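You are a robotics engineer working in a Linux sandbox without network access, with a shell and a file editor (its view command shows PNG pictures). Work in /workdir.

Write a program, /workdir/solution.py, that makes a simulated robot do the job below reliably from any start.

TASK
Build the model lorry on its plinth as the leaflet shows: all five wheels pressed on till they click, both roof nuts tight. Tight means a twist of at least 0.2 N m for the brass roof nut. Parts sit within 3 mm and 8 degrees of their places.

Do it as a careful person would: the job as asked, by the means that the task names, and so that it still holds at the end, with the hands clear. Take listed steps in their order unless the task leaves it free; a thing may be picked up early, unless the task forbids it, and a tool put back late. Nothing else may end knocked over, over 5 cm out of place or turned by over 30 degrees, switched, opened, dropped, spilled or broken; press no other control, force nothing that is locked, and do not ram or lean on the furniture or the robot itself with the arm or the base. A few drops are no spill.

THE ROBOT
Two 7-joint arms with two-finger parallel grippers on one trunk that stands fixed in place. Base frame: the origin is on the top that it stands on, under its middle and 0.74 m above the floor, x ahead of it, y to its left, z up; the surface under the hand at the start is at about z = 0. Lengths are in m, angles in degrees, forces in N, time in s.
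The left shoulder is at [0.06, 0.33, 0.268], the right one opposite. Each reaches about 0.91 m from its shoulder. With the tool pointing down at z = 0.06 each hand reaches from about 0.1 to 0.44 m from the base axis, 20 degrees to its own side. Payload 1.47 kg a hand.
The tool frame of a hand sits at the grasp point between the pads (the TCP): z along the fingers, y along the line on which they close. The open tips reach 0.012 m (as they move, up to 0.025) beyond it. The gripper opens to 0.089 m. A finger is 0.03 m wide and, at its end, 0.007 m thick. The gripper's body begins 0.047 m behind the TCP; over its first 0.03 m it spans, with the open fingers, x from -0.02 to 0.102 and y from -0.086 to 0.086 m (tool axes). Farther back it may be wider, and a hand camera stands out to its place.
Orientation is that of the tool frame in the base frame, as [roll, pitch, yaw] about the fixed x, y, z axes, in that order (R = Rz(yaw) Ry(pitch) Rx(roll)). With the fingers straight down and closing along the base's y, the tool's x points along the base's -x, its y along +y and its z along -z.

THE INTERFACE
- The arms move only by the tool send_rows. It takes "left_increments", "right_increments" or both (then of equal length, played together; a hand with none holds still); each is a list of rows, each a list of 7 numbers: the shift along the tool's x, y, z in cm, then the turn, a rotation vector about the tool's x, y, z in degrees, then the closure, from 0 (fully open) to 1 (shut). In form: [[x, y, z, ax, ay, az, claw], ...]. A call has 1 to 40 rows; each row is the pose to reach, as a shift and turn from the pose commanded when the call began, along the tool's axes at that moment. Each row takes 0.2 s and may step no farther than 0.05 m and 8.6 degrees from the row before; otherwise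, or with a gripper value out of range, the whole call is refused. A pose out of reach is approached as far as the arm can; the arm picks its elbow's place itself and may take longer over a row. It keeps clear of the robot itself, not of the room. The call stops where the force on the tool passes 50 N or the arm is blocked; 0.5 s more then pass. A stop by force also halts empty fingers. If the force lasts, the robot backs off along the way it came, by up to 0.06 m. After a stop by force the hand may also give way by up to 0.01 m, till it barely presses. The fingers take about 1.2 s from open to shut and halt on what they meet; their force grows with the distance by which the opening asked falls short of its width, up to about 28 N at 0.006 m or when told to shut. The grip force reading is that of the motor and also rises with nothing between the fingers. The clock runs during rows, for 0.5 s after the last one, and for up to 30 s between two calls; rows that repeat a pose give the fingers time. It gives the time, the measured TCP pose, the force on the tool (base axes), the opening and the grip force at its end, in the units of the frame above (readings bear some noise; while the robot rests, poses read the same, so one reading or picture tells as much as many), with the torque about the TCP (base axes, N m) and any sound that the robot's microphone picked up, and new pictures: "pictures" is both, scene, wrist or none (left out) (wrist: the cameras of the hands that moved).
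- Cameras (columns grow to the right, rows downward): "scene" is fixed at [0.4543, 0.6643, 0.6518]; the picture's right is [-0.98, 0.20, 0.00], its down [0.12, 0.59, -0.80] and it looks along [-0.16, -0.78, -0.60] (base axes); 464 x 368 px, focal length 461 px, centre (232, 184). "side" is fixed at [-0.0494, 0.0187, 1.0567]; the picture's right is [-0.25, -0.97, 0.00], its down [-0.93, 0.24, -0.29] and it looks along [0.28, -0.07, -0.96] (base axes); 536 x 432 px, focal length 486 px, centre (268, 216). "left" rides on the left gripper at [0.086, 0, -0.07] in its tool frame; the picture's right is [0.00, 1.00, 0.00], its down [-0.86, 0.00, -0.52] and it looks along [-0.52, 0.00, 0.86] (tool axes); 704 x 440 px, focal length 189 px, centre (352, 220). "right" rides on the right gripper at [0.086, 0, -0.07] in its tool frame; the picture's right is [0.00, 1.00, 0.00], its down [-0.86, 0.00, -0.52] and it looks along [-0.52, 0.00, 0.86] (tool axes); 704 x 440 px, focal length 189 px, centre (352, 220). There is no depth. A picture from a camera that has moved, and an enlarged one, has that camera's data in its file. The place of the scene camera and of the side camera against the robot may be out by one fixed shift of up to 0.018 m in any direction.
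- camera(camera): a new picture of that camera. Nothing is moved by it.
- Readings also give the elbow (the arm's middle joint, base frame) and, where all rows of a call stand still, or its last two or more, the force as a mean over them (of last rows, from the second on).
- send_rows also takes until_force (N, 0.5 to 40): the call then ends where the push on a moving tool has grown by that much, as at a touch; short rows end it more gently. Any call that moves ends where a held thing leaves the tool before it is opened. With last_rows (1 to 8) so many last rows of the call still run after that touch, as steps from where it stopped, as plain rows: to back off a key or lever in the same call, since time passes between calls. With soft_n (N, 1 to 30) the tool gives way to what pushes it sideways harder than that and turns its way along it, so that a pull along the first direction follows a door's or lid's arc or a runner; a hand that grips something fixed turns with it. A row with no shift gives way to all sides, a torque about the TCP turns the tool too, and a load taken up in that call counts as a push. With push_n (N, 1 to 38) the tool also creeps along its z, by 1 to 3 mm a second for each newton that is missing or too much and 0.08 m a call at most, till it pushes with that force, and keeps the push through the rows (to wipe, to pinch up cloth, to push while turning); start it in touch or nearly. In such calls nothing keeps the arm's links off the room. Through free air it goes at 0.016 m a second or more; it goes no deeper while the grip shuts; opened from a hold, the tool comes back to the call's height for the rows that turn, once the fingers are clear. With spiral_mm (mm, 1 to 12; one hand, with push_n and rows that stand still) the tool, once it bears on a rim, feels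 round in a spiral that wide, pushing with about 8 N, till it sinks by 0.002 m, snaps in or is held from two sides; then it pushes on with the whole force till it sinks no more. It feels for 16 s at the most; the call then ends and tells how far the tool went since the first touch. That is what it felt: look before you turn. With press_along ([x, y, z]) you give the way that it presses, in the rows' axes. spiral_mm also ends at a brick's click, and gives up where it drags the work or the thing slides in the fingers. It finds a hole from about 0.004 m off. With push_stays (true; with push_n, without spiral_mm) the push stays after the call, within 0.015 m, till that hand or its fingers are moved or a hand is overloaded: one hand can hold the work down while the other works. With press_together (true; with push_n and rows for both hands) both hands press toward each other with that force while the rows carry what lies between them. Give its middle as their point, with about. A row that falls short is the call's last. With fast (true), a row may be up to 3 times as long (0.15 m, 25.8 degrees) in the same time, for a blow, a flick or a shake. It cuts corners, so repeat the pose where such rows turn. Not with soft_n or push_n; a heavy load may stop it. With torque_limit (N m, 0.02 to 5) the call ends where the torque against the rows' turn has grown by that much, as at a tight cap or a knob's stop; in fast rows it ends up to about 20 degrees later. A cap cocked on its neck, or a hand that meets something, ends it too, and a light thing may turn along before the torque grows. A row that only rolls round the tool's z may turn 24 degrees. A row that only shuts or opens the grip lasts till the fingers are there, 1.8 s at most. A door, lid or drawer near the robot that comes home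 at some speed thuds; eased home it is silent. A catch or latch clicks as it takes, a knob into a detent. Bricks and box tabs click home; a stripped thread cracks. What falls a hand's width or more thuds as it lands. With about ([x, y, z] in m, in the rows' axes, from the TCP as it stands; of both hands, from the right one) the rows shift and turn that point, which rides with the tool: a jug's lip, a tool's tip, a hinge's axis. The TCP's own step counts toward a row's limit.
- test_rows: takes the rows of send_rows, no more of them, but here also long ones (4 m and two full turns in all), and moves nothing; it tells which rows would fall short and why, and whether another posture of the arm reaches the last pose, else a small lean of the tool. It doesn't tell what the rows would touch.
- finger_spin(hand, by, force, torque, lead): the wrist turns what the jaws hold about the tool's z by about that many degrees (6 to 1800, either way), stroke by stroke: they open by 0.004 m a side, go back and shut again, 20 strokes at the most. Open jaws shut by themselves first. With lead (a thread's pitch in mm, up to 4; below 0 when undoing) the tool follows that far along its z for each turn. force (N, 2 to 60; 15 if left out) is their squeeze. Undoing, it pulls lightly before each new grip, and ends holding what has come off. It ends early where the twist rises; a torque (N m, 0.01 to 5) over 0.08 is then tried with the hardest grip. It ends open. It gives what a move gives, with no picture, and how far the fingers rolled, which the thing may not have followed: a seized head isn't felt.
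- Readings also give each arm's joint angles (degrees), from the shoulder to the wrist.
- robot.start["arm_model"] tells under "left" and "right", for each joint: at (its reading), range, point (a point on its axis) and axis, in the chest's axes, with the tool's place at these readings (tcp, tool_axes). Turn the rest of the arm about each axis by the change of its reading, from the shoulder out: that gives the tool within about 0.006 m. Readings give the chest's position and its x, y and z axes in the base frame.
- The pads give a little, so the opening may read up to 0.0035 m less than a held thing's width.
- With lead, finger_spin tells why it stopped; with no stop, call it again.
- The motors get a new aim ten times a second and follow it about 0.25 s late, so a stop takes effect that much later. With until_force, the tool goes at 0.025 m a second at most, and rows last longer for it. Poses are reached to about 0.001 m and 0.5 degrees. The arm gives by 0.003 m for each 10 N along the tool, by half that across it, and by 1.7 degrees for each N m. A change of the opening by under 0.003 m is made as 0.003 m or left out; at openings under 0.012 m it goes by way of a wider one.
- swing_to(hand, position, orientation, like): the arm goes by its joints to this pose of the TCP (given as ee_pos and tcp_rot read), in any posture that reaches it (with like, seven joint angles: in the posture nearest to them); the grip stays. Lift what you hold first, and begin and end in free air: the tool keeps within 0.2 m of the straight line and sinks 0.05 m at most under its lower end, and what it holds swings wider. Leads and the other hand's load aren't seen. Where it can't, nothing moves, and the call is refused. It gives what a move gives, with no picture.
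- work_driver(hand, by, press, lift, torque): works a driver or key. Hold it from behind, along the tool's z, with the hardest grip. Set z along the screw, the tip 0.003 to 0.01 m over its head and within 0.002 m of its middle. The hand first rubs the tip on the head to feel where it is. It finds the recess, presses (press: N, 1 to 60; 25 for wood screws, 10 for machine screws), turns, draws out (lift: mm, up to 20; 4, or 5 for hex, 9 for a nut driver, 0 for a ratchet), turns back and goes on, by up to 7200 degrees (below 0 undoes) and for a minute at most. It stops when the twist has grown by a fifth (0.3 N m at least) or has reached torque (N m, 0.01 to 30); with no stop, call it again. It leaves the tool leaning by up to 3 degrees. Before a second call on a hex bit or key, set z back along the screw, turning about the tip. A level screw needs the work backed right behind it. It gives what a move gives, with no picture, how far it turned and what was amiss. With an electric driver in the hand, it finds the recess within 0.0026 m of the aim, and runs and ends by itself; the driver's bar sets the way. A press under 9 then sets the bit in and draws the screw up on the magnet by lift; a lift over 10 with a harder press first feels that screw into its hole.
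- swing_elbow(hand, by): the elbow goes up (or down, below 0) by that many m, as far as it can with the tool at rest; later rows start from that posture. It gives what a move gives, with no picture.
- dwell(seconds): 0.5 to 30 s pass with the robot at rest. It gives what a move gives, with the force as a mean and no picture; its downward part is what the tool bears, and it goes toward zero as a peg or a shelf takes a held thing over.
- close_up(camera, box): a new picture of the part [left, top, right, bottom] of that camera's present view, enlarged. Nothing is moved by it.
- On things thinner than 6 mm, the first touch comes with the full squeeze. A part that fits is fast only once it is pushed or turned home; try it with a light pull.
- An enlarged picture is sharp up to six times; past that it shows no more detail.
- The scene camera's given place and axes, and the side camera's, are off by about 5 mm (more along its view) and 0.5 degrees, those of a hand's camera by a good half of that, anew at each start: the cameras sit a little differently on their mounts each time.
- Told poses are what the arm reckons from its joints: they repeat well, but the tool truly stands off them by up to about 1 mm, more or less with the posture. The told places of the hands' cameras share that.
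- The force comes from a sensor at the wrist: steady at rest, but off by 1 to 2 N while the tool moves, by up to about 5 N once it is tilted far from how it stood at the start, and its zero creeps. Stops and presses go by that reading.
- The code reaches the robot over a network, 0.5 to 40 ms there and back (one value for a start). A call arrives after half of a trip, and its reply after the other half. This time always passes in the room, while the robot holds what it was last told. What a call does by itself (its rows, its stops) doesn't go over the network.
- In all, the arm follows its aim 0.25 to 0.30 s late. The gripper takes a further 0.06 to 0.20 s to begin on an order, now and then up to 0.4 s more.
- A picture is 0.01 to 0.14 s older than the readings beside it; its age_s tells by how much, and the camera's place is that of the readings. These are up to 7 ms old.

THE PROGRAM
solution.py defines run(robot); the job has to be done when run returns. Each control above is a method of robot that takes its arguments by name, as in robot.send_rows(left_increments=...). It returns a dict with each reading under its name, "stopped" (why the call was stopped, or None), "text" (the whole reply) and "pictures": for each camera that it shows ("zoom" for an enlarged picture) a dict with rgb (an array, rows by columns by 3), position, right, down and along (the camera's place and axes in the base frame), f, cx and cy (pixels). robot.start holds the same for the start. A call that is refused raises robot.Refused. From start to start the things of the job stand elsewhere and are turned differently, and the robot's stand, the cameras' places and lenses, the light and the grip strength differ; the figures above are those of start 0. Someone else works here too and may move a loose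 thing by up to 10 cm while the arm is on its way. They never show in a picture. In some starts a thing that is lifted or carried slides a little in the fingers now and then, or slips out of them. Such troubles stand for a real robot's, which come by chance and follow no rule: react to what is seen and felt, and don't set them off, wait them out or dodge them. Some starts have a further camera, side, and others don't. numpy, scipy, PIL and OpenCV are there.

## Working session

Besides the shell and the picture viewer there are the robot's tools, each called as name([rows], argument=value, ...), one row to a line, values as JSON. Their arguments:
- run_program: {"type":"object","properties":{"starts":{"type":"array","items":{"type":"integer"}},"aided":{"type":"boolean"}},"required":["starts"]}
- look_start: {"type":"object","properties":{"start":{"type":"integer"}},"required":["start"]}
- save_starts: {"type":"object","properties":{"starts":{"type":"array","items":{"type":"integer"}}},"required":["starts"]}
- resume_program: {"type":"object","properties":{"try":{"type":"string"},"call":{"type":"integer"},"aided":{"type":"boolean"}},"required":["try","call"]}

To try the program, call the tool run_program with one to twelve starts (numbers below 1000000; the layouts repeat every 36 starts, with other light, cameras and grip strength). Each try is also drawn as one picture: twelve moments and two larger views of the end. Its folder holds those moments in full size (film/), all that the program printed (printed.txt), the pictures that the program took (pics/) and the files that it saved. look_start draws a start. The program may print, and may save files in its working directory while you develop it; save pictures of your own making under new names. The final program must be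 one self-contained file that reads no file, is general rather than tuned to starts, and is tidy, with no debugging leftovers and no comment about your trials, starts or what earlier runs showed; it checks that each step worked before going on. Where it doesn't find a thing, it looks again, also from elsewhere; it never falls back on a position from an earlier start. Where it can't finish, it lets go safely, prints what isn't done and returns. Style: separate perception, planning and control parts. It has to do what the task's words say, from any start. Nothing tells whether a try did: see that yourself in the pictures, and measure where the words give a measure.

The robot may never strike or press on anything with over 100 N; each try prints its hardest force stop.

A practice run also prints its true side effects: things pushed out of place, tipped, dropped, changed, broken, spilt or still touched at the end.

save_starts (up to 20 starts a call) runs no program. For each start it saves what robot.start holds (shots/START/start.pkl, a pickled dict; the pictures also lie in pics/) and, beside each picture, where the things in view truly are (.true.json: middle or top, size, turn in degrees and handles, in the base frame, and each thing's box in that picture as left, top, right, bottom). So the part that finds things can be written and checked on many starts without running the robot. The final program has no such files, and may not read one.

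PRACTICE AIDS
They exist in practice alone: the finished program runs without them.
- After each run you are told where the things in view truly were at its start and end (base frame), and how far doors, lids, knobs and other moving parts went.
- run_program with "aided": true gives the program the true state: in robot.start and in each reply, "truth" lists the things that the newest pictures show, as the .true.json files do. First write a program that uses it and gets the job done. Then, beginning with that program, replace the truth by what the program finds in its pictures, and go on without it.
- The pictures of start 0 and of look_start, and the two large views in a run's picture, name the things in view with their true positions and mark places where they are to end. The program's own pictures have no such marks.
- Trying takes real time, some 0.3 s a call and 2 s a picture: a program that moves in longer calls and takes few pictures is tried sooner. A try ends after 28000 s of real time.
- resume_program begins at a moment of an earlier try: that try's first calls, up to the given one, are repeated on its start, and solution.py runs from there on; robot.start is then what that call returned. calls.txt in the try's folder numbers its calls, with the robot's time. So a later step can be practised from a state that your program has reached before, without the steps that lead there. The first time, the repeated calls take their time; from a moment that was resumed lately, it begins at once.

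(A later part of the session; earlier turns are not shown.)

```bash
cd /workdir && cat src/d1_kinematics.py src/d2_planner.py src/e1_control.py
```

```text
# ======================================================================================
# Planning
# ======================================================================================

TRAVEL_LEVEL = 0.21
LOOKOUT_LEVEL = 0.34
FLIGHT_FLOOR = 0.15


class Chain:
    """An arm's chain of joints, for whole arrays of postures at once."""

    # Ways to hold the arm, each a typical posture and the joint that stays as it is there.
    # The elbow out to a side gets round obstacles and the wrist's stop; the wrist turned over gets nearer to the foot.
    STYLES = (((0, -10, 0, 115, 0, 75, 0), 2),
              ((0, -20, 40, 115, 0, 75, 0), 2), ((0, -20, -40, 115, 0, 75, 0), 2),
              ((0, -10, 0, 135, 163, -50, 0), 4), ((0, -10, 0, 135, -163, -50, 0), 4))
    TUCKED = {0: (0, -28, 0, 122, 0, 86), 1: (62, -24, -44, 122, 163, -77), -1: (-62, -24, 44, 122, -163, -77)}
    PARKED = np.array([0, -30, 0, 80, 0, 60, 0]) * DEG
    STRETCHED_ELBOW = 30 * DEG

    def __init__(self, start, side):
        model = start["arm_model"][side]
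        chest = np.array(start["chest position"])
        self.zero = np.array(model["at"]) * DEG
        self.limits = np.array(model["range"]).T * DEG
        self.limits[0, 3] = self.STRETCHED_ELBOW
        self.points = np.array(model["point"]) + chest
        self.axes = unit(np.array(model["axis"]))
        self.tool = pose(np.array(model["tcp"]) + chest, straighten(np.transpose(model["tool_axes"])))
        self.foot = self.points[0] * [1, 1, 0]
        self.column = np.array([(*self.foot[:2], level, radius) for level, radius in (
            (0, 0.066), (0.04, 0.06), (0.08, 0.06), (0.12, 0.062), (0.17, 0.072), (0.22, 0.085), (0.28, 0.092))])

    def forward(self, postures):
        """The tool's poses, and the points and axes of the joints."""
        rotations, shifts = np.tile(np.eye(3), (len(postures), 1, 1)), np.zeros((len(postures), 3))
        points, axes = [], []
        for point, axis, angles in zip(self.points, self.axes, (postures - self.zero).T[..., None, None]):
            points.append(rotations @ point + shifts)
            axes.append(rotations @ axis)
            cross = np.cross(np.eye(3), axis)
            rotations = rotations @ (np.eye(3) + np.sin(angles) * cross + (1 - np.cos(angles)) * (cross @ cross))
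            shifts = points[-1] - rotations @ point
        frames = np.tile(np.eye(4), (len(postures), 1, 1))
        frames[:, :3, :3], frames[:, :3, 3] = rotations, shifts
        return frames @ self.tool, np.stack(points, 1), np.stack(axes, 1)

    def solve(self, tools, style=STYLES[0]):
        """Postures in one style for tool poses, and how far each keeps from the joints' limits."""
        tools = np.asarray(tools)
        postures = np.tile(np.multiply(style[0], DEG), (len(tools), 1))
        seeds = self.forward(postures)[0]
        have, want = (where[:, :2, 3] - self.foot[:2] for where in (seeds, tools))
        postures[:, 0] = wrap(np.arctan2(want[:, 1], want[:, 0]) - np.arctan2(have[:, 1], have[:, 0]))
        seeds, _, axes = self.forward(postures)
        roll = Rotation.from_matrix(tools[:, :3, :3] @ seeds[:, :3, :3].transpose(0, 2, 1)).as_rotvec()
        postures[:, 6] = (roll * axes[:, 6]).sum(1)
        free = np.arange(7) != style[1]
        for _ in range(25):
            reached, points, axes = self.forward(postures)
            turns = Rotation.from_matrix(tools[:, :3, :3] @ reached[:, :3, :3].transpose(0, 2, 1)).as_rotvec()
            misses = np.c_[tools[:, :3, 3] - reached[:, :3, 3], turns]
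            if np.abs(misses).max() < 1e-5:
                break
            slopes = np.concatenate([np.cross(axes, reached[:, None, :3, 3] - points), axes], 2)[:, free]
            steps = np.linalg.solve(slopes @ slopes.transpose(0, 2, 1) + 1e-5 * np.eye(6), slopes @ misses[..., None])
            postures[:, free] += steps[..., 0] / np.maximum(1, np.abs(steps).max(1) / 0.35)
        postures[:, 6] = wrap(postures[:, 6])
        room = np.minimum(postures - self.limits[0], self.limits[1] - postures).min(1)
        return postures, np.where(np.abs(misses).max(1) < 1e-4, room, -np.inf)

    @staticmethod
    def wrist(posture):
        """Which way the wrist is turned over, if at all. That cannot change while the hand carries something."""
        return int(np.sign(posture[4])) if abs(posture[4]) > np.pi / 2 else 0

    def tucked(self, posture):
        """The hand drawn in and up on its present bearing, with its roll kept."""
        x, y, _ = self.forward(posture[None])[0][0, :3, 3] - self.foot
        return np.r_[np.multiply(self.TUCKED[self.wrist(posture)], DEG), posture[6]] + np.arctan2(y, x) * np.eye(7)[0]

    def balls(self, postures):
        """Balls that cover the moving arm: their centres for each posture, their radii, and how many lie inboard."""
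        tools, points, axes = self.forward(postures)
        upper = [points[:, 0] + share * (points[:, 2] - points[:, 0]) for share in (0.35, 0.7)] + [points[:, 3]]
        fore = [points[:, 4] - back * axes[:, 4] for back in (0.28, 0.21, 0.14, 0.07, 0)]
        hand = HAND_BALLS[:, :3] @ tools[:, :3, :3].transpose(0, 2, 1) + tools[:, None, :3, 3]
        radii = np.r_[0.07, 0.06, 0.08, 0.055, 0.05, 0.045, 0.045, 0.05, HAND_BALLS[:, 3]]
        return np.concatenate([np.stack(upper + fore, 1), hand], 1), radii, 6


@dataclass
class Stand:
    """An arm's way to a tool pose: straight down from a posture at travel level."""
    arm: "Arm"
    tool: np.ndarray
    above: np.ndarray
    merit: float


def overhead(tool, level=TRAVEL_LEVEL):
    return shifted(tool, max(level - tool[2, 3], 0) * Z)


class Planner:
    """Chooses arms, grasps, postures and routes that keep clear of everything known."""

    LEANS = np.array([0, -15, 15, -30, 30, -42, 42]) * DEG
    JOINT_ROOM = 4 * DEG
    CLEARANCE = 4 * MM
    FINGER_PLAY = 5 * MM
    RELEASE_PLAY = 3 * MM

    def __init__(self, bench, arms):
        self.bench = bench
        self.arms = arms

    def clearance(self, arm, postures, other_posture=Chain.PARKED):
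        """How far the arm keeps, in each posture, from the room and from the rest of the robot."""
        other = next(each for each in self.arms if each is not arm).chain
        centres, radii, inboard = arm.chain.balls(postures)
        other_centres, other_radii, _ = other.balls(other_posture[None])
        body = np.vstack([POLE_BALLS, other.column, np.c_[other_centres[0], other_radii]])
        gaps = self.bench.room.clearance(centres) - radii
        for balls, first in ((body, 0), (arm.chain.column, inboard)):
            apart = np.linalg.norm(centres[:, first:, None] - balls[:, :3], axis=-1) - balls[:, 3]
            gaps[:, first:] = np.minimum(gaps[:, first:], apart.min(-1) - radii[first:])
        return gaps.min(1)

    def stands(self, arm, tools, wrist=None):
        """The ways in which an arm can come down to any of some tool poses, the best first."""
        found = []
        tools = [tool for tool in tools if np.linalg.norm((tool[:3, 3] - arm.chain.foot)[:2]) < 0.92]
        for index, style in enumerate(Chain.STYLES):
            if not tools:
                break
            if wrist not in (None, Chain.wrist(np.multiply(style[0], DEG))):
                continue
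            postures, room = arm.chain.solve(np.array([(tool, overhead(tool)) for tool in tools]).reshape(-1, 4, 4), style)
            low, high = postures[::2], postures[1::2]
            room = room.reshape(-1, 2).min(1) - np.pi * (np.abs(low - high)[:, 6] > np.pi / 2)
            clearance = np.min([self.clearance(arm, each) for each in (low, (low + high) / 2, high)], 0)
            merit = np.minimum(room / (25 * DEG), 1) + np.minimum(clearance / 0.04, 1) - 0.15 * index
            good = (room > self.JOINT_ROOM) & (clearance > self.CLEARANCE)
            found += [Stand(arm, tools[each], high[each], merit[each]) for each in np.flatnonzero(good)]
            tools = [tool for tool, done in zip(tools, good) if not done]
        return sorted(found, key=lambda stand: -stand.merit + 0.03 * abs(stand.above[6] - arm.posture[6]))

    @staticmethod
    def hand_fits(tool, openings, points):
        """Whether the hand, at each of some openings, stays off the table and off some points."""
        for opening in openings:
            hand = draw_hand(round(opening, 4), with_camera=True)
            if carry(tool, hand.corners)[:, 2].min() < 1.5 * MM or hand.distance(carry(inverse(tool), points)) < 1.2 * MM:
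                return False
        return True

    def hand_stand(self, arm, tools, openings, points, wrist=None):
        """The best stand at any of some tool poses at which the fingers have room as well."""
        return next((stand for stand in self.stands(arm, tools, wrist) if self.hand_fits(stand.tool, openings, points)), None)

    def picking(self, arm, part, grasp):
        tools = [part.pose @ twin @ grasp.tool for twin in part.kind.twins]
        openings = grasp.width, max(grasp.width + 2 * self.FINGER_PLAY, 13 * MM)
        return self.hand_stand(arm, tools, openings, self.bench.surface(part.middle, without=part))

    def placing(self, arm, part, grasp, seat, wrist=None):
        tools = [seat @ twin @ grasp.tool for twin in part.kind.twins]
        openings = grasp.width, max(grasp.width + 2 * self.RELEASE_PLAY, 13 * MM)
        return self.hand_stand(arm, tools, openings, self.bench.surface(seat[:3, 3], without=part), wrist)

    def transfer(self, part, seat, arms):
        """A grasp, and a stand to take a part with it, such that the same hand can set it down on a seat."""
        for lean in self.LEANS[:1] if part.kind is NUT else self.LEANS:
            options = []
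            for rank, arm in enumerate(arms):
                for order, grasp in enumerate(part.kind.grasps(lean)):
                    on_part = draw_hand(grasp.width + MM).distance(carry(inverse(grasp.tool), part.kind.shape.surface))
                    pick = on_part > -0.1 * MM and self.picking(arm, part, grasp)
                    place = pick and self.placing(arm, part, grasp, seat, Chain.wrist(pick.above))
                    if place:
                        options.append((min(pick.merit, place.merit) - 0.5 * rank - 0.3 * (order // 2), grasp, pick))
            if options:
                return max(options, key=lambda option: option[0])[1:]
        return None

    def squeezing(self, step, chassis, arms):
        """A stand with one fingertip on a wheel's hub, just under the axle, and the other behind the deck's pins."""
        side = step.axis[1]
        tilt = turn(X, -side * 21 * DEG)
        hub = np.array([step.place[0], side * 49, AXLE_LEVEL - 5.5]) * MM
        middle = hub + tilt @ [0, -side * 0.0285, tip_reach(0.056)]
        tools = [chassis.pose @ pose(middle, tilt @ hand_down(yaw)) for yaw in (0, np.pi)]
        return next((stand for arm in arms for stand in self.stands(arm, tools)), None)

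    def lookouts(self, spot, arms):
        """Postures from which a hand's camera has a spot of the table and its surroundings in view."""
        for arm in sorted(arms, key=lambda arm: abs(np.linalg.norm(spot - arm.chain.foot) - 0.35)):
            x, y, _ = spot - arm.chain.foot
            bearing = np.arctan2(y, x)
            position = arm.chain.foot + np.clip(np.hypot(x, y), 0.24, 0.55) * turn(Z, bearing) @ X + LOOKOUT_LEVEL * Z
            sign = -1 if arm.posture[6] > 0 else 1
            yaws = bearing + sign * np.array([90, 0, -90]) * DEG
            for stand in self.stands(arm, [pose(position, hand_down(yaw)) for yaw in yaws]):
                yield stand

    def routes(self, arm, goal):
        """Chains of postures that lead an arm to a goal through free air, the shortest first."""
        def ways_out(posture):
            tool, tucked = arm.chain.forward(posture[None])[0][0], arm.chain.tucked(posture)
            lifted, room = arm.chain.solve([overhead(tool, LOOKOUT_LEVEL)])
            ways = [[], [tucked], [np.r_[tucked[:6], 0]]]
            return ways + ([[lifted[0]], [lifted[0], tucked]] if room[0] > 0 else [])

        other = next(each for each in self.arms if each is not arm)
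        chains = [np.array([arm.posture, *out, *back[::-1], goal])
                  for out, back in itertools.product(ways_out(arm.posture), ways_out(goal))]
        for chain in sorted(chains, key=lambda chain: (np.abs(np.diff(chain, axis=0)).max(1) + 0.3).sum()):
            path = np.vstack([np.linspace(first, last, 4 + int(np.abs(last - first).max() / (4 * DEG)))
                              for first, last in zip(chain, chain[1:])])
            centres, radii, _ = arm.chain.balls(path)
            lowest = (centres[..., 2] - radii).min(1)
            clearance = self.clearance(arm, path, other.posture)
            if (clearance.min() > min(0.02, clearance[0] - 2 * MM, clearance[-1] - 2 * MM)
                    and lowest.min() > min(FLIGHT_FLOOR + 0.02, lowest[0] - 5 * MM, lowest[-1] - 5 * MM)):
                yield [leg for first, last in zip(chain, chain[1:]) for leg in self._legs(arm, first, last)]

    def _legs(self, arm, first, last):
        """A move by the joints, cut into pieces in which the tool keeps near to a straight line."""
        places = arm.chain.forward(np.linspace(first, last, 9))[0][:, :3, 3]
        if np.linalg.norm(places - np.linspace(places[0], places[-1], 9), axis=1).max() < 0.12:
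            return [last]
        return self._legs(arm, first, (first + last) / 2) + self._legs(arm, (first + last) / 2, last)


# ======================================================================================
# Control
# ======================================================================================

class Setback(Exception):
    """Something went wrong that a fresh attempt may mend."""


class Arm:
    """One arm with its gripper and its camera."""

    def __init__(self, robot, side):
        self.robot = robot
        self.side = side
        self.chain = Chain(robot.start, side)
        self.whole_picture = robot.start["pictures"][side]
        self.reading = robot.start
        self.aim = self.tool
        self.claw = 0.0
        self.mount = CAMERA
        self.calibrated = False
        self.clicked = False
        self.palm = Thing(Kind("hand", Shape()))
        self.palm.put(self.tool)

    @property
    def tool(self):
        axes = Rotation.from_euler("xyz", self.reading[self.side + "_tcp_rot"], degrees=True).as_matrix()
        return pose(self.reading[self.side + "_ee_pos"], axes)

    @property
    def posture(self):
        return np.array(self.reading[self.side + "_joint angles"]) * DEG

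    @property
    def opening(self):
        return self.reading[self.side + "_grip_width"]

    @property
    def force(self):
        return np.array(self.reading[self.side + "_wrist_force"])

    @property
    def torque(self):
        return np.array(self.reading[self.side + "_ft_torque"])

    @property
    def held(self):
        return self.palm.load[0] if self.palm.load else None

    def _note(self, reply, aim):
        """Keep a reply, and the pose from which the robot will count the next rows."""
        self.reading = reply
        self.palm.put(self.tool)
        self.clicked |= "snap" in str(reply.get("heard"))
        self.aim = self.tool if aim is None or reply["stopped"] or gap(aim, self.tool)[0] > 12 * MM else aim
        return reply["stopped"]

    def _send(self, twists, aim, **options):
        rows = [[*map(float, twist[:3] * 100), *map(float, twist[3:] / DEG), self.claw] for twist in twists]
        return self._note(self.robot.send_rows(**{self.side + "_increments": rows}, **options), aim)

    def move(self, target, stride=30 * MM, **options):
        """Go straight to a pose. Tells why the robot stopped on the way, if it did."""
        twist = to_twist(inverse(self.aim) @ target)
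        count = int(np.ceil(max(np.linalg.norm(twist[:3]) / stride, np.linalg.norm(twist[3:]) / (8 * DEG), 1)))
        return self._send(np.linspace(0, 1, min(count, 39) + 1)[1:, None] * twist, target, **options)

    def stay(self, rows, **options):
        return self._send(np.zeros((rows, 6)), self.aim, **options)

    def swing(self, posture):
        target = self.chain.forward(posture[None])[0][0]
        angles = Rotation.from_matrix(target[:3, :3]).as_euler("xyz", degrees=True)
        reply = self.robot.swing_to(hand=self.side, position=target[:3, 3].tolist(), orientation=angles.tolist(),
                                    like=(posture / DEG).tolist())
        return self._note(reply, target)

    def spin(self, angle, **options):
        self._note(self.robot.finger_spin(hand=self.side, by=float(angle / DEG), **options), None)
        return self.reading

    def grip(self, opening):
        self.claw = float(np.clip(1 - opening / FULL_OPENING, 0, 1))
        self.stay(2)

    def _view(self, picture):
        return View(picture["rgb"], self.tool @ self.mount, picture["f"], (picture["cx"] - 0.5, picture["cy"] - 0.5),
                    (draw_hand(round(self.opening, 4)), self.tool))

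    def look(self):
        return self._view(self.robot.camera(camera=self.side)["pictures"][self.side])

    def look_at(self, points):
        """An enlarged picture that takes in the points."""
        whole = self.whole_picture
        size = np.array(whole["rgb"].shape[1::-1])
        local = carry(inverse(self.tool @ self.mount), points)
        pixels = (whole["cx"], whole["cy"]) + whole["f"] * local[:, :2] / np.maximum(local[:, 2:], 0.01)
        low, high = np.clip([pixels.min(0), pixels.max(0)], 0, size)
        half = size / 2 * np.clip(((high - low) / size).max(), 1 / 6, 1)
        middle = np.clip((low + high) / 2, half, size - half)
        box = np.rint(np.r_[middle - half, middle + half]).astype(int).tolist()
        return self._view(self.robot.close_up(camera=self.side, box=box)["pictures"]["zoom"])

    def calibrate(self):
        """Learn how the camera sits, from a close look at the empty fingers."""
        self.grip(50 * MM)
        tip = tip_reach(self.opening)
        view = self.look_at(carry(self.tool, cuboid((0, 0, tip - 0.018), (0.02, 0.039, 0.022))))
        fit = find_mount(view, self.tool, self.opening)
        trace("mount", fit)
        if fit.support > 0.7:
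            self.mount, self.calibrated = fit.pose, True
```

```bash
cd /workdir && cat src/f1_job.py; cat exp/dev.py; cat mk.sh; cat dev_tools.py; cat exp/feas.py
```

```text
# ======================================================================================
# The job
# ======================================================================================

LOOSE = np.array([4 * MM, 4 * MM, 0.6 * MM, 0.4 * DEG, 0.4 * DEG, 5 * DEG])
IN_HAND = np.array([0.7 * MM, 0.4 * MM, 3 * MM, 0.5 * DEG, 1.5 * DEG, 0.5 * DEG])
SEATED = np.array([1.5 * MM, 1.5 * MM, 1.5 * MM, 2 * DEG, 2 * DEG, 3 * DEG])


class Builder:
    """Finds the kit and works through the leaflet."""

    SURVEY = ((0.3, 0.08), (0.3, -0.33), (0.5, -0.15), (0.25, -0.55), (0.5, -0.5), (0.16, -0.05), (0.5, 0.2))
    HOVER = 0.072
    TOUCH = 4.0

    def __init__(self, robot):
        self.robot = robot
        self.arms = [Arm(robot, side) for side in ("left", "right")]
        self.bench = Bench()
        self.planner = Planner(self.bench, self.arms)
        self.chassis = self.bench.all(CHASSIS)[0]
        self.fitted = {}

    # ---- getting about

    def go(self, arm, target, **options):
        """A straight move that has to arrive."""
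        stopped = arm.move(target, **options)
        if stopped or gap(arm.tool, target)[0] > 2.5 * MM:
            raise Setback(f"the {arm.side} hand did not arrive: {stopped}")

    def fly(self, arm, goal):
        """Rise to travel level, then swing to a posture."""
        if arm.tool[2, 3] < TRAVEL_LEVEL - 0.01:
            arm.move(overhead(arm.aim))
        for route in itertools.islice(self.planner.routes(arm, goal), 4):
            try:
                for posture in route:
                    if stopped := arm.swing(posture):
                        raise Setback(f"the {arm.side} arm was stopped: {stopped}")
                return
            except self.robot.Refused:
                trace("refused")
                if posture is not route[0]:
                    break
        raise Setback(f"no way for the {arm.side} arm")

    def park(self, arm):
        if np.abs(arm.posture - Chain.PARKED)[:6].max() > 15 * DEG:
            self.fly(arm, np.r_[Chain.PARKED[:6], np.clip(arm.posture[6], -2.5, 2.5)])

    def travel(self, stand):
        """Bring an arm over its stand, with the other one out of the way."""
        self.arms.sort(key=lambda arm: arm is not stand.arm)
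        self.park(self.arms[1])
        self.fly(stand.arm, stand.above)

    # ---- finding things

    def scan(self, stand):
        arm = stand.arm
        self.travel(stand)
        if not arm.calibrated and not arm.held:
            arm.calibrate()
        view = arm.look()
        self.bench.forget_moved(view)
        closer = []
        for frame in self.bench.strangers(view):
            done = any(each.focal > 3 * view.focal and each.inside(each.project(frame)).all() for each in closer)
            if self.bench.lost and not done and not self.bench.explains(view, frame.mean(0)):
                closer.append(arm.look_at(frame))
                self.bench.identify(closer[-1])
        self.bench.map_room(view)

    def survey(self):
        for index, spot in enumerate(self.SURVEY):
            if index < 2 or self.bench.lost:
                for stand in list(itertools.islice(self.planner.lookouts(np.r_[spot, 0], self.arms), 3)):
                    self.scan(stand)
            if index:
                self.bench.room.settle()

    def frame(self, thing, margin=8 * MM):
        corners = carry(thing.pose, thing.kind.shape.corners)
        return np.vstack([corners + offset for offset in cuboid((0, 0, 0), margin)])

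    # ---- taking a part

    def fetch(self, part, step):
        plan = self.planner.transfer(part, self.seat(step, step.short * MM), self.arms)
        if plan is None:
            raise Setback(f"no way to bring the {part.kind.name}")
        grasp, stand = plan
        arm, before = stand.arm, part.pose
        trace("plan", part, grasp, stand)
        self.travel(stand)
        arm.grip(max(grasp.width + 2 * Planner.FINGER_PLAY, 13 * MM))
        self.go(arm, overhead(stand.tool, self.HOVER + tip_reach(grasp.width)))
        if not self.bench.measure(arm.look_at(self.frame(part)), part, LOOSE):
            raise Setback(f"the {part.kind.name} is not there")
        tool = slid(before, part.pose) @ inverse(before) @ stand.tool
        self.go(arm, overhead(tool, arm.aim[2, 3]))
        self.go(arm, tool, until_force=self.TOUCH)
        arm.grip(0)
        trace("grip", arm, grasp)
        if not -4 * MM < arm.opening - grasp.width < 2 * MM:
            raise Setback(f"the fingers missed the {part.kind.name}")
        part.put(inverse(grasp.tool), arm.palm)
        self.go(arm, shifted(arm.aim, 0.02 * Z), stride=7 * MM)
        return arm, grasp

    # ---- setting it in its place

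    def bearer(self, step):
        return self.bench.all(step.bearer)[0]

    def seat(self, step, out=0.0):
        return self.bearer(step).pose @ step.seat(out)

    def sight(self, arm, step, part):
        """See the held part and its bearer in one picture."""
        bearer = self.bearer(step)
        seat = self.seat(step)[:3, 3]
        view = arm.look_at(np.vstack([self.frame(part, 4 * MM), cuboid(seat, (0.035, 0.035, 0.005))]))
        if not self.bench.measure(view, part, IN_HAND, arm.tool[:3, :3]):
            raise Setback(f"the {part.kind.name} is not as it was in the hand")
        if not self.bench.measure(view, self.chassis, LOOSE):
            raise Setback("the chassis is not there")
        if bearer is not self.chassis and not self.bench.measure(view, bearer, SEATED):
            raise Setback(f"the {bearer.kind.name} is not there")

    def over_seat(self, step, part, out):
        """The tool pose that holds a part so far out from its seat, turned as little as can be."""
        seat = self.seat(step, out)
        goal = min((seat @ twin for twin in part.kind.twins), key=lambda where: gap(where, part.pose)[1])
        return goal @ inverse(part.place)

    def set_down(self, arm, part, grasp, step):
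        stand = self.planner.placing(arm, part, grasp, self.seat(step, step.short * MM), Chain.wrist(arm.posture))
        if stand is None:
            raise Setback(f"no way to set the {part.kind.name} in its place")
        self.travel(stand)
        self.sight(arm, step, part)
        entry = step.entry * MM
        self.go(arm, overhead(self.over_seat(step, part, entry + 7 * MM), arm.aim[2, 3]))
        self.go(arm, self.over_seat(step, part, entry + 7 * MM), stride=20 * MM)
        self.sight(arm, step, part)
        self.go(arm, self.over_seat(step, part, entry + 3 * MM))
        if step.kind is WHEEL:
            arm.move(self.over_seat(step, part, step.short * MM), stride=2.5 * MM, until_force=self.TOUCH)
            self.sight(arm, step, part)
        else:
            arm.move(self.over_seat(step, part, -2.5 * MM), stride=2 * MM, until_force=self.TOUCH)
        trace("inserted", arm, self.offset(step, part))
        if step.kind is STEERING_WHEEL:
            self.press(arm, step, part)
        if step.kind is NUT:
            self.screw(arm, step, part)
        self.release(arm, part, step)

    def offset(self, step, part):
        """A part's shift and turn from its seat."""
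        seat = self.seat(step)
        return min((to_twist(inverse(seat) @ part.pose @ twin) for twin in part.kind.twins),
                   key=lambda twist: np.linalg.norm(twist[3:]))

    def release(self, arm, part, step):
        bearer = self.bearer(step)
        part.put(inverse(bearer.pose) @ part.pose, bearer)
        arm.grip(max(arm.opening + 2 * Planner.RELEASE_PLAY + MM, 13 * MM))
        self.go(arm, shifted(arm.aim, 0.045 * Z), stride=12 * MM)
        view = arm.look_at(self.frame(part, 25 * MM))
        self.bench.measure(view, self.chassis, LOOSE)
        self.bench.measure(view, part, SEATED)
        trace("released", arm, self.offset(step, part))

    def press(self, arm, step, part):
        arm.clicked = False
        for force in (12, 20, 28):
            if not arm.clicked:
                arm.move(self.over_seat(step, part, -12 * MM), stride=1 * MM, until_force=force)
                trace("pressed", arm, self.offset(step, part))

    def screw(self, arm, step, part):
        for _ in range(3):
            reply = arm.spin(1800 * DEG, lead=1.0, torque=0.3, force=15)
            trace("spun", arm, reply)

    def squeeze(self, step, part):
        """Click a wheel home between the fingers, one on its hub and one behind the deck's pins."""
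        stand = self.planner.squeezing(step, self.chassis, self.arms)
        if stand is None:
            raise Setback("no way to press the wheel")
        arm, on_chassis = stand.arm, inverse(self.chassis.pose) @ stand.tool
        self.travel(stand)
        arm.grip(0.076)
        self.go(arm, overhead(stand.tool, 0.135))
        self.bench.measure(arm.look_at(self.frame(part, 30 * MM)), self.chassis, LOOSE)
        self.go(arm, overhead(self.chassis.pose @ on_chassis, 0.11))
        self.go(arm, self.chassis.pose @ on_chassis, until_force=self.TOUCH)
        arm.clicked = False
        for _ in range(3):
            if not arm.clicked:
                arm.grip(0)
                arm.stay(3)
                trace("squeezed", arm)
                arm.grip(0.07)
        part.put(step.seat(), self.chassis)
        self.go(arm, shifted(arm.aim, 0.05 * Z), stride=12 * MM)
        view = arm.look_at(self.frame(part, 25 * MM))
        self.bench.measure(view, self.chassis, LOOSE)
        self.bench.measure(view, part, SEATED)
        trace("released", arm, self.offset(step, part))

    def carry_out(self, step):
        part = next(thing for thing in self.bench.all(step.kind) if thing not in self.fitted.values())
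        arm, grasp = self.fetch(part, step)
        self.set_down(arm, part, grasp, step)
        if step.kind is WHEEL:
            self.squeeze(step, part)
        self.fitted[step] = part

    def build(self):
        if self.bench.lost:
            self.survey()
        for step in LEAFLET:
            if step not in self.fitted:
                trace("step", self, step)
                self.carry_out(step)
        for arm in self.arms:
            self.park(arm)


def run(robot):
    Builder(robot).build()


import pickle, time, os, glob
np.set_printoptions(precision=2, suppress=True, linewidth=170)
VIEWS, STATES, LOG, CALLS = [], {}, open('log.txt', 'w'), [0]
RESUME = None
def say(*a):
    print(CALLS[0], *a, file=LOG, flush=True)
_view0 = Arm._view
def _logged(self, picture):
    v = _view0(self, picture)
    VIEWS.append(dict(clock=self.reading['clock'], side=self.side, tool=self.tool, opening=self.opening, mount=self.mount, call=CALLS[0],
                      f=v.focal, centre=v.centre, sum=int(picture['rgb'][::7, ::7].sum()), posture=self.posture, state=snapshot(B[0], False) if B else None))
    pickle.dump(VIEWS, open('views.pkl', 'wb'))
    return v
Arm._view = _logged
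B = []
def snapshot(b, full=True):
    T = b.bench.things + [a.palm for a in sorted(b.arms, key=lambda a: a.side)]
    d = dict(things=[(t.place, T.index(t.bearer) if t.bearer else None) for t in T], fitted={LEAFLET.index(s): T.index(t) for s, t in b.fitted.items()})
    if full:
        d.update(heights=b.bench.room.heights.copy(), arms={a.side: dict(reading={k: v for k, v in a.reading.items() if k != 'pictures'}, aim=a.aim, claw=a.claw, mount=a.mount, calibrated=a.calibrated) for a in b.arms}, first=b.arms[0].side)
    return d
def restore(b, d):
    T = b.bench.things + [a.palm for a in sorted(b.arms, key=lambda a: a.side)]
    for t, (place, i) in zip(T, d['things']): t.put(place, None if i is None else T[i])
    b.fitted.update({LEAFLET[s]: T[t] for s, t in d['fitted'].items()})
    if 'heights' in d:
        b.bench.room.heights = d['heights'].copy(); b.bench.room.settle()
        for a in b.arms: a.__dict__.update(d['arms'][a.side])
        b.arms.sort(key=lambda a: a.side != d['first'])
def tw(t): return np.r_[t[:3] / MM, t[3:] / DEG].round(1)
TRUTH = [None]
def versus(kind, where):
    m = carry(where, kind.shape.middle); T = TRUTH[0] or []
    T = T['things'] if isinstance(T, dict) else T
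    t = min(T, key=lambda t: np.linalg.norm(t['centre'] - m), default=None)
    return 'err %s' % ((m - t['centre']) / MM).round(1) if t and np.linalg.norm(t['centre'] - m) < .012 else ''
def trace(tag, *a):
    if tag == 'measure': say('  measure', a[0].kind.name, 'support %.2f missing %.3f' % (a[1].support, a[2]), tw(np.r_[a[1].pose[:3, 3] - a[0].pose[:3, 3], to_twist(a[1].pose @ inverse(a[0].pose))[3:]]), versus(a[0].kind, a[1].pose))
    elif tag == 'identify':
        r = sorted(((round(float(f.support), 2), t.kind.name) for t, f in a[0].items()), reverse=True)[:2]
        if r and r[0][0] > .2: say('  identify', r)
    elif tag == 'mount': say('mount', tw(to_twist(inverse(CAMERA) @ a[0].pose)), round(a[0].support, 2))
    elif tag == 'plan': say('  plan', a[2].arm.side, 'w %.1f' % (a[1].width / MM), 'lean %.0f' % (np.arccos(-a[1].tool[2, 2]) / DEG), (a[2].above / DEG).round(), round(a[2].merit, 2))
    elif tag == 'grip': say('  grip %.1f (%.1f)' % (a[0].opening / MM, a[1].width / MM), a[0].reading[a[0].side + '_gripper_force'])
    elif tag in ('inserted', 'released', 'pressed'): say(' ', tag, tw(a[1]), 'F', a[0].force, a[0].reading['stopped'], a[0].clicked)
    elif tag == 'squeezed': say('  squeezed %.1f' % (a[0].opening / MM), a[0].clicked, a[0].force, a[0].reading[a[0].side + '_gripper_force'])
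    elif tag == 'spun': say('  spun', a[0].tool[:3, 3] / MM, a[0].torque, a[1]['stopped'], a[1]['text'][:400])
    elif tag == 'step':
        say('STEP', LEAFLET.index(a[1]), a[1].kind.name, 'clock', a[0].arms[0].reading['clock'], 'real %.0f' % (time.time() - T0))
        STATES[CALLS[0]] = snapshot(a[0]); pickle.dump(STATES, open('states.pkl', 'wb'))
    else: say(' ', tag, *a)
T0 = time.time()
class Counted:
    def __init__(self, robot, start): self._r = robot; self.start = start; self.Refused = robot.Refused
    def __getattr__(self, name):
        def call(**k):
            try: r = getattr(self._r, name)(**k)
            except self.Refused as e:
                say('   REFUSED', name, np.round(k.get('like', 0)), str(e)[:300]); raise
            CALLS[0] += 1
            if r.get('truth'): TRUTH[0] = r['truth']
            if r.get('heard') or (r.get('stopped') and 'until_force' not in k): say('   !', name, r.get('stopped'), r.get('heard'))
            return r
        return call
def run(robot):
    import traceback
    start = robot.start
    if RESUME:
        folder, call = RESUME; CALLS[0] = call
        start = pickle.load(open(glob.glob(f'/workdir/runs/{folder}/**/first.pkl', recursive=True)[0], 'rb'))
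    pickle.dump(start, open('first.pkl', 'wb'))
    b = Builder(Counted(robot, start)); B.append(b)
    if RESUME: restore(b, pickle.load(open(glob.glob(f'/workdir/runs/{folder}/**/states.pkl', recursive=True)[0], 'rb'))[call])
    try: (main if 'main' in globals() else Builder.build)(b)
    except Exception:
        say(traceback.format_exc()); print(traceback.format_exc()[-300:])
    STATES['end'] = snapshot(b); pickle.dump(STATES, open('states.pkl', 'wb'))
    say('END real %.0f' % (time.time() - T0), 'fitted', len(b.fitted)); print('fitted', len(b.fitted))
#!/bin/bash
# build: src/*.py in order; with an argument, that experiment file is appended (it may redefine run)
cd /workdir; (cat src/*.py; [ -n "$1" ] && cat exp/dev.py $@) > solution.py; python -c "import solution"
from lab import *
def states(run): return pickle.load(open(glob.glob(f'/workdir/runs/{run}/**/states.pkl',recursive=True)[0],'rb'))
def bench(d,palms=None):
    b=Bench(); T=b.things+(palms or [Thing(Kind('hand',Shape())) for _ in range(2)])
    for t,(place,i) in zip(T,d['things']): t.put(place,None if i is None else T[i])
    if 'heights' in d: b.room.heights=d['heights'].copy()
    return b
def builder(run,key='end'):
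    class R:
        start=pickle.load(open(glob.glob(f'/workdir/runs/{run}/**/first.pkl',recursive=True)[0],'rb'))
    b=Builder(R); d=states(run)[key]
    T=b.bench.things+[a.palm for a in b.arms]
    for t,(place,i) in zip(T,d['things']): t.put(place,None if i is None else T[i])
    b.fitted.update({LEAFLET[s]:T[t] for s,t in d['fitted'].items()})
    b.bench.room.heights=d['heights'].copy(); b.bench.room.settle()
    for a in b.arms: a.__dict__.update(d['arms'][a.side])
    b.arms.sort(key=lambda a:a.side!=d['first'])
    return b
def from_truth(i):
    class R: start=start(i)
    b=Builder(R); t=truth(i); B=b.bench
    def get(n): return [x for x in t if n in x['name']]
    def put(kind,c,yaw,k=0):
        th=B.all(kind)[k]; Rm=turn(Z,yaw*DEG); m=Rm@kind.shape.middle; th.put(pose([c[0]-m[0],c[1]-m[1],0],Rm)@kind.upright)
    for n,kind in (('chassis',CHASSIS),('clockwork',CLOCKWORK),('bonnet',BONNET),('radiator',RADIATOR),('seat',SEAT),('cab roof',ROOF),('bed',BED),('steering',STEERING_WHEEL),('nut',NUT)):
        x=get(n)[0]; put(kind,x['centre'],x['yaw'])
    put(NUT,[.35,-.1],0,1); B.all(NUT)[1].put(None)
    w=get('lorry wheel'); put(WHEEL_RACK,np.mean([x['centre'] for x in w],0),w[0]['yaw'])
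    s=get('board'); c=np.mean([x['centre'] for x in s],0); d=np.subtract(get('tailboard')[0]['centre'],c); put(BOARD_RACK,c,np.arctan2(d[1],d[0])/DEG-90)
    return b
from lab import *
import dev_tools as D
def check(b,tag):
    out=[]; t0=time.time(); bad=0
    for i,step in enumerate(LEAFLET):
        if step in b.fitted: continue
        parts=[t for t in b.bench.all(step.kind) if t not in b.fitted.values()]
        part=parts[0]
        if part.place is None: part.put(b.bench.all(NUT)[0].first)
        part.first=part.pose
        p=b.planner.transfer(part,b.seat(step,step.short*MM),b.arms)
        if p: g,s=p; out.append(s.arm.side[0]+('%.0f'%(np.arccos(min(1,-g.tool[2,2]))/DEG)).replace('0','',1 if g.tool[2,2]<-.999 else 0)+('f' if abs(s.above[4])>2 else '')); b.arms.sort(key=lambda a:a is not s.arm)
        else:
            can=lambda f:''.join(a.side[0] for a in b.arms if any(f(a,g) for l in (Planner.LEANS if part.kind is not NUT else [0]) for g in part.kind.grasps(l)))
            out.append('[%s pick:%s put:%s]'%(step.kind.name[:6],can(lambda a,g:b.planner.picking(a,part,g)),can(lambda a,g:b.planner.placing(a,part,g,b.seat(step,step.short*MM)))))
        if step.kind is WHEEL and not b.planner.squeezing(step,b.chassis,b.arms): out.append('[SQ]')
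        part.put(step.seat(),b.bearer(step)); b.fitted[step]=part
    print(tag,' '.join(out),'%.0fs'%(time.time()-t0),flush=True)
for a in sys.argv[1:]:
    check(D.from_truth(int(a)) if a.isdigit() else D.builder(a),a)
```

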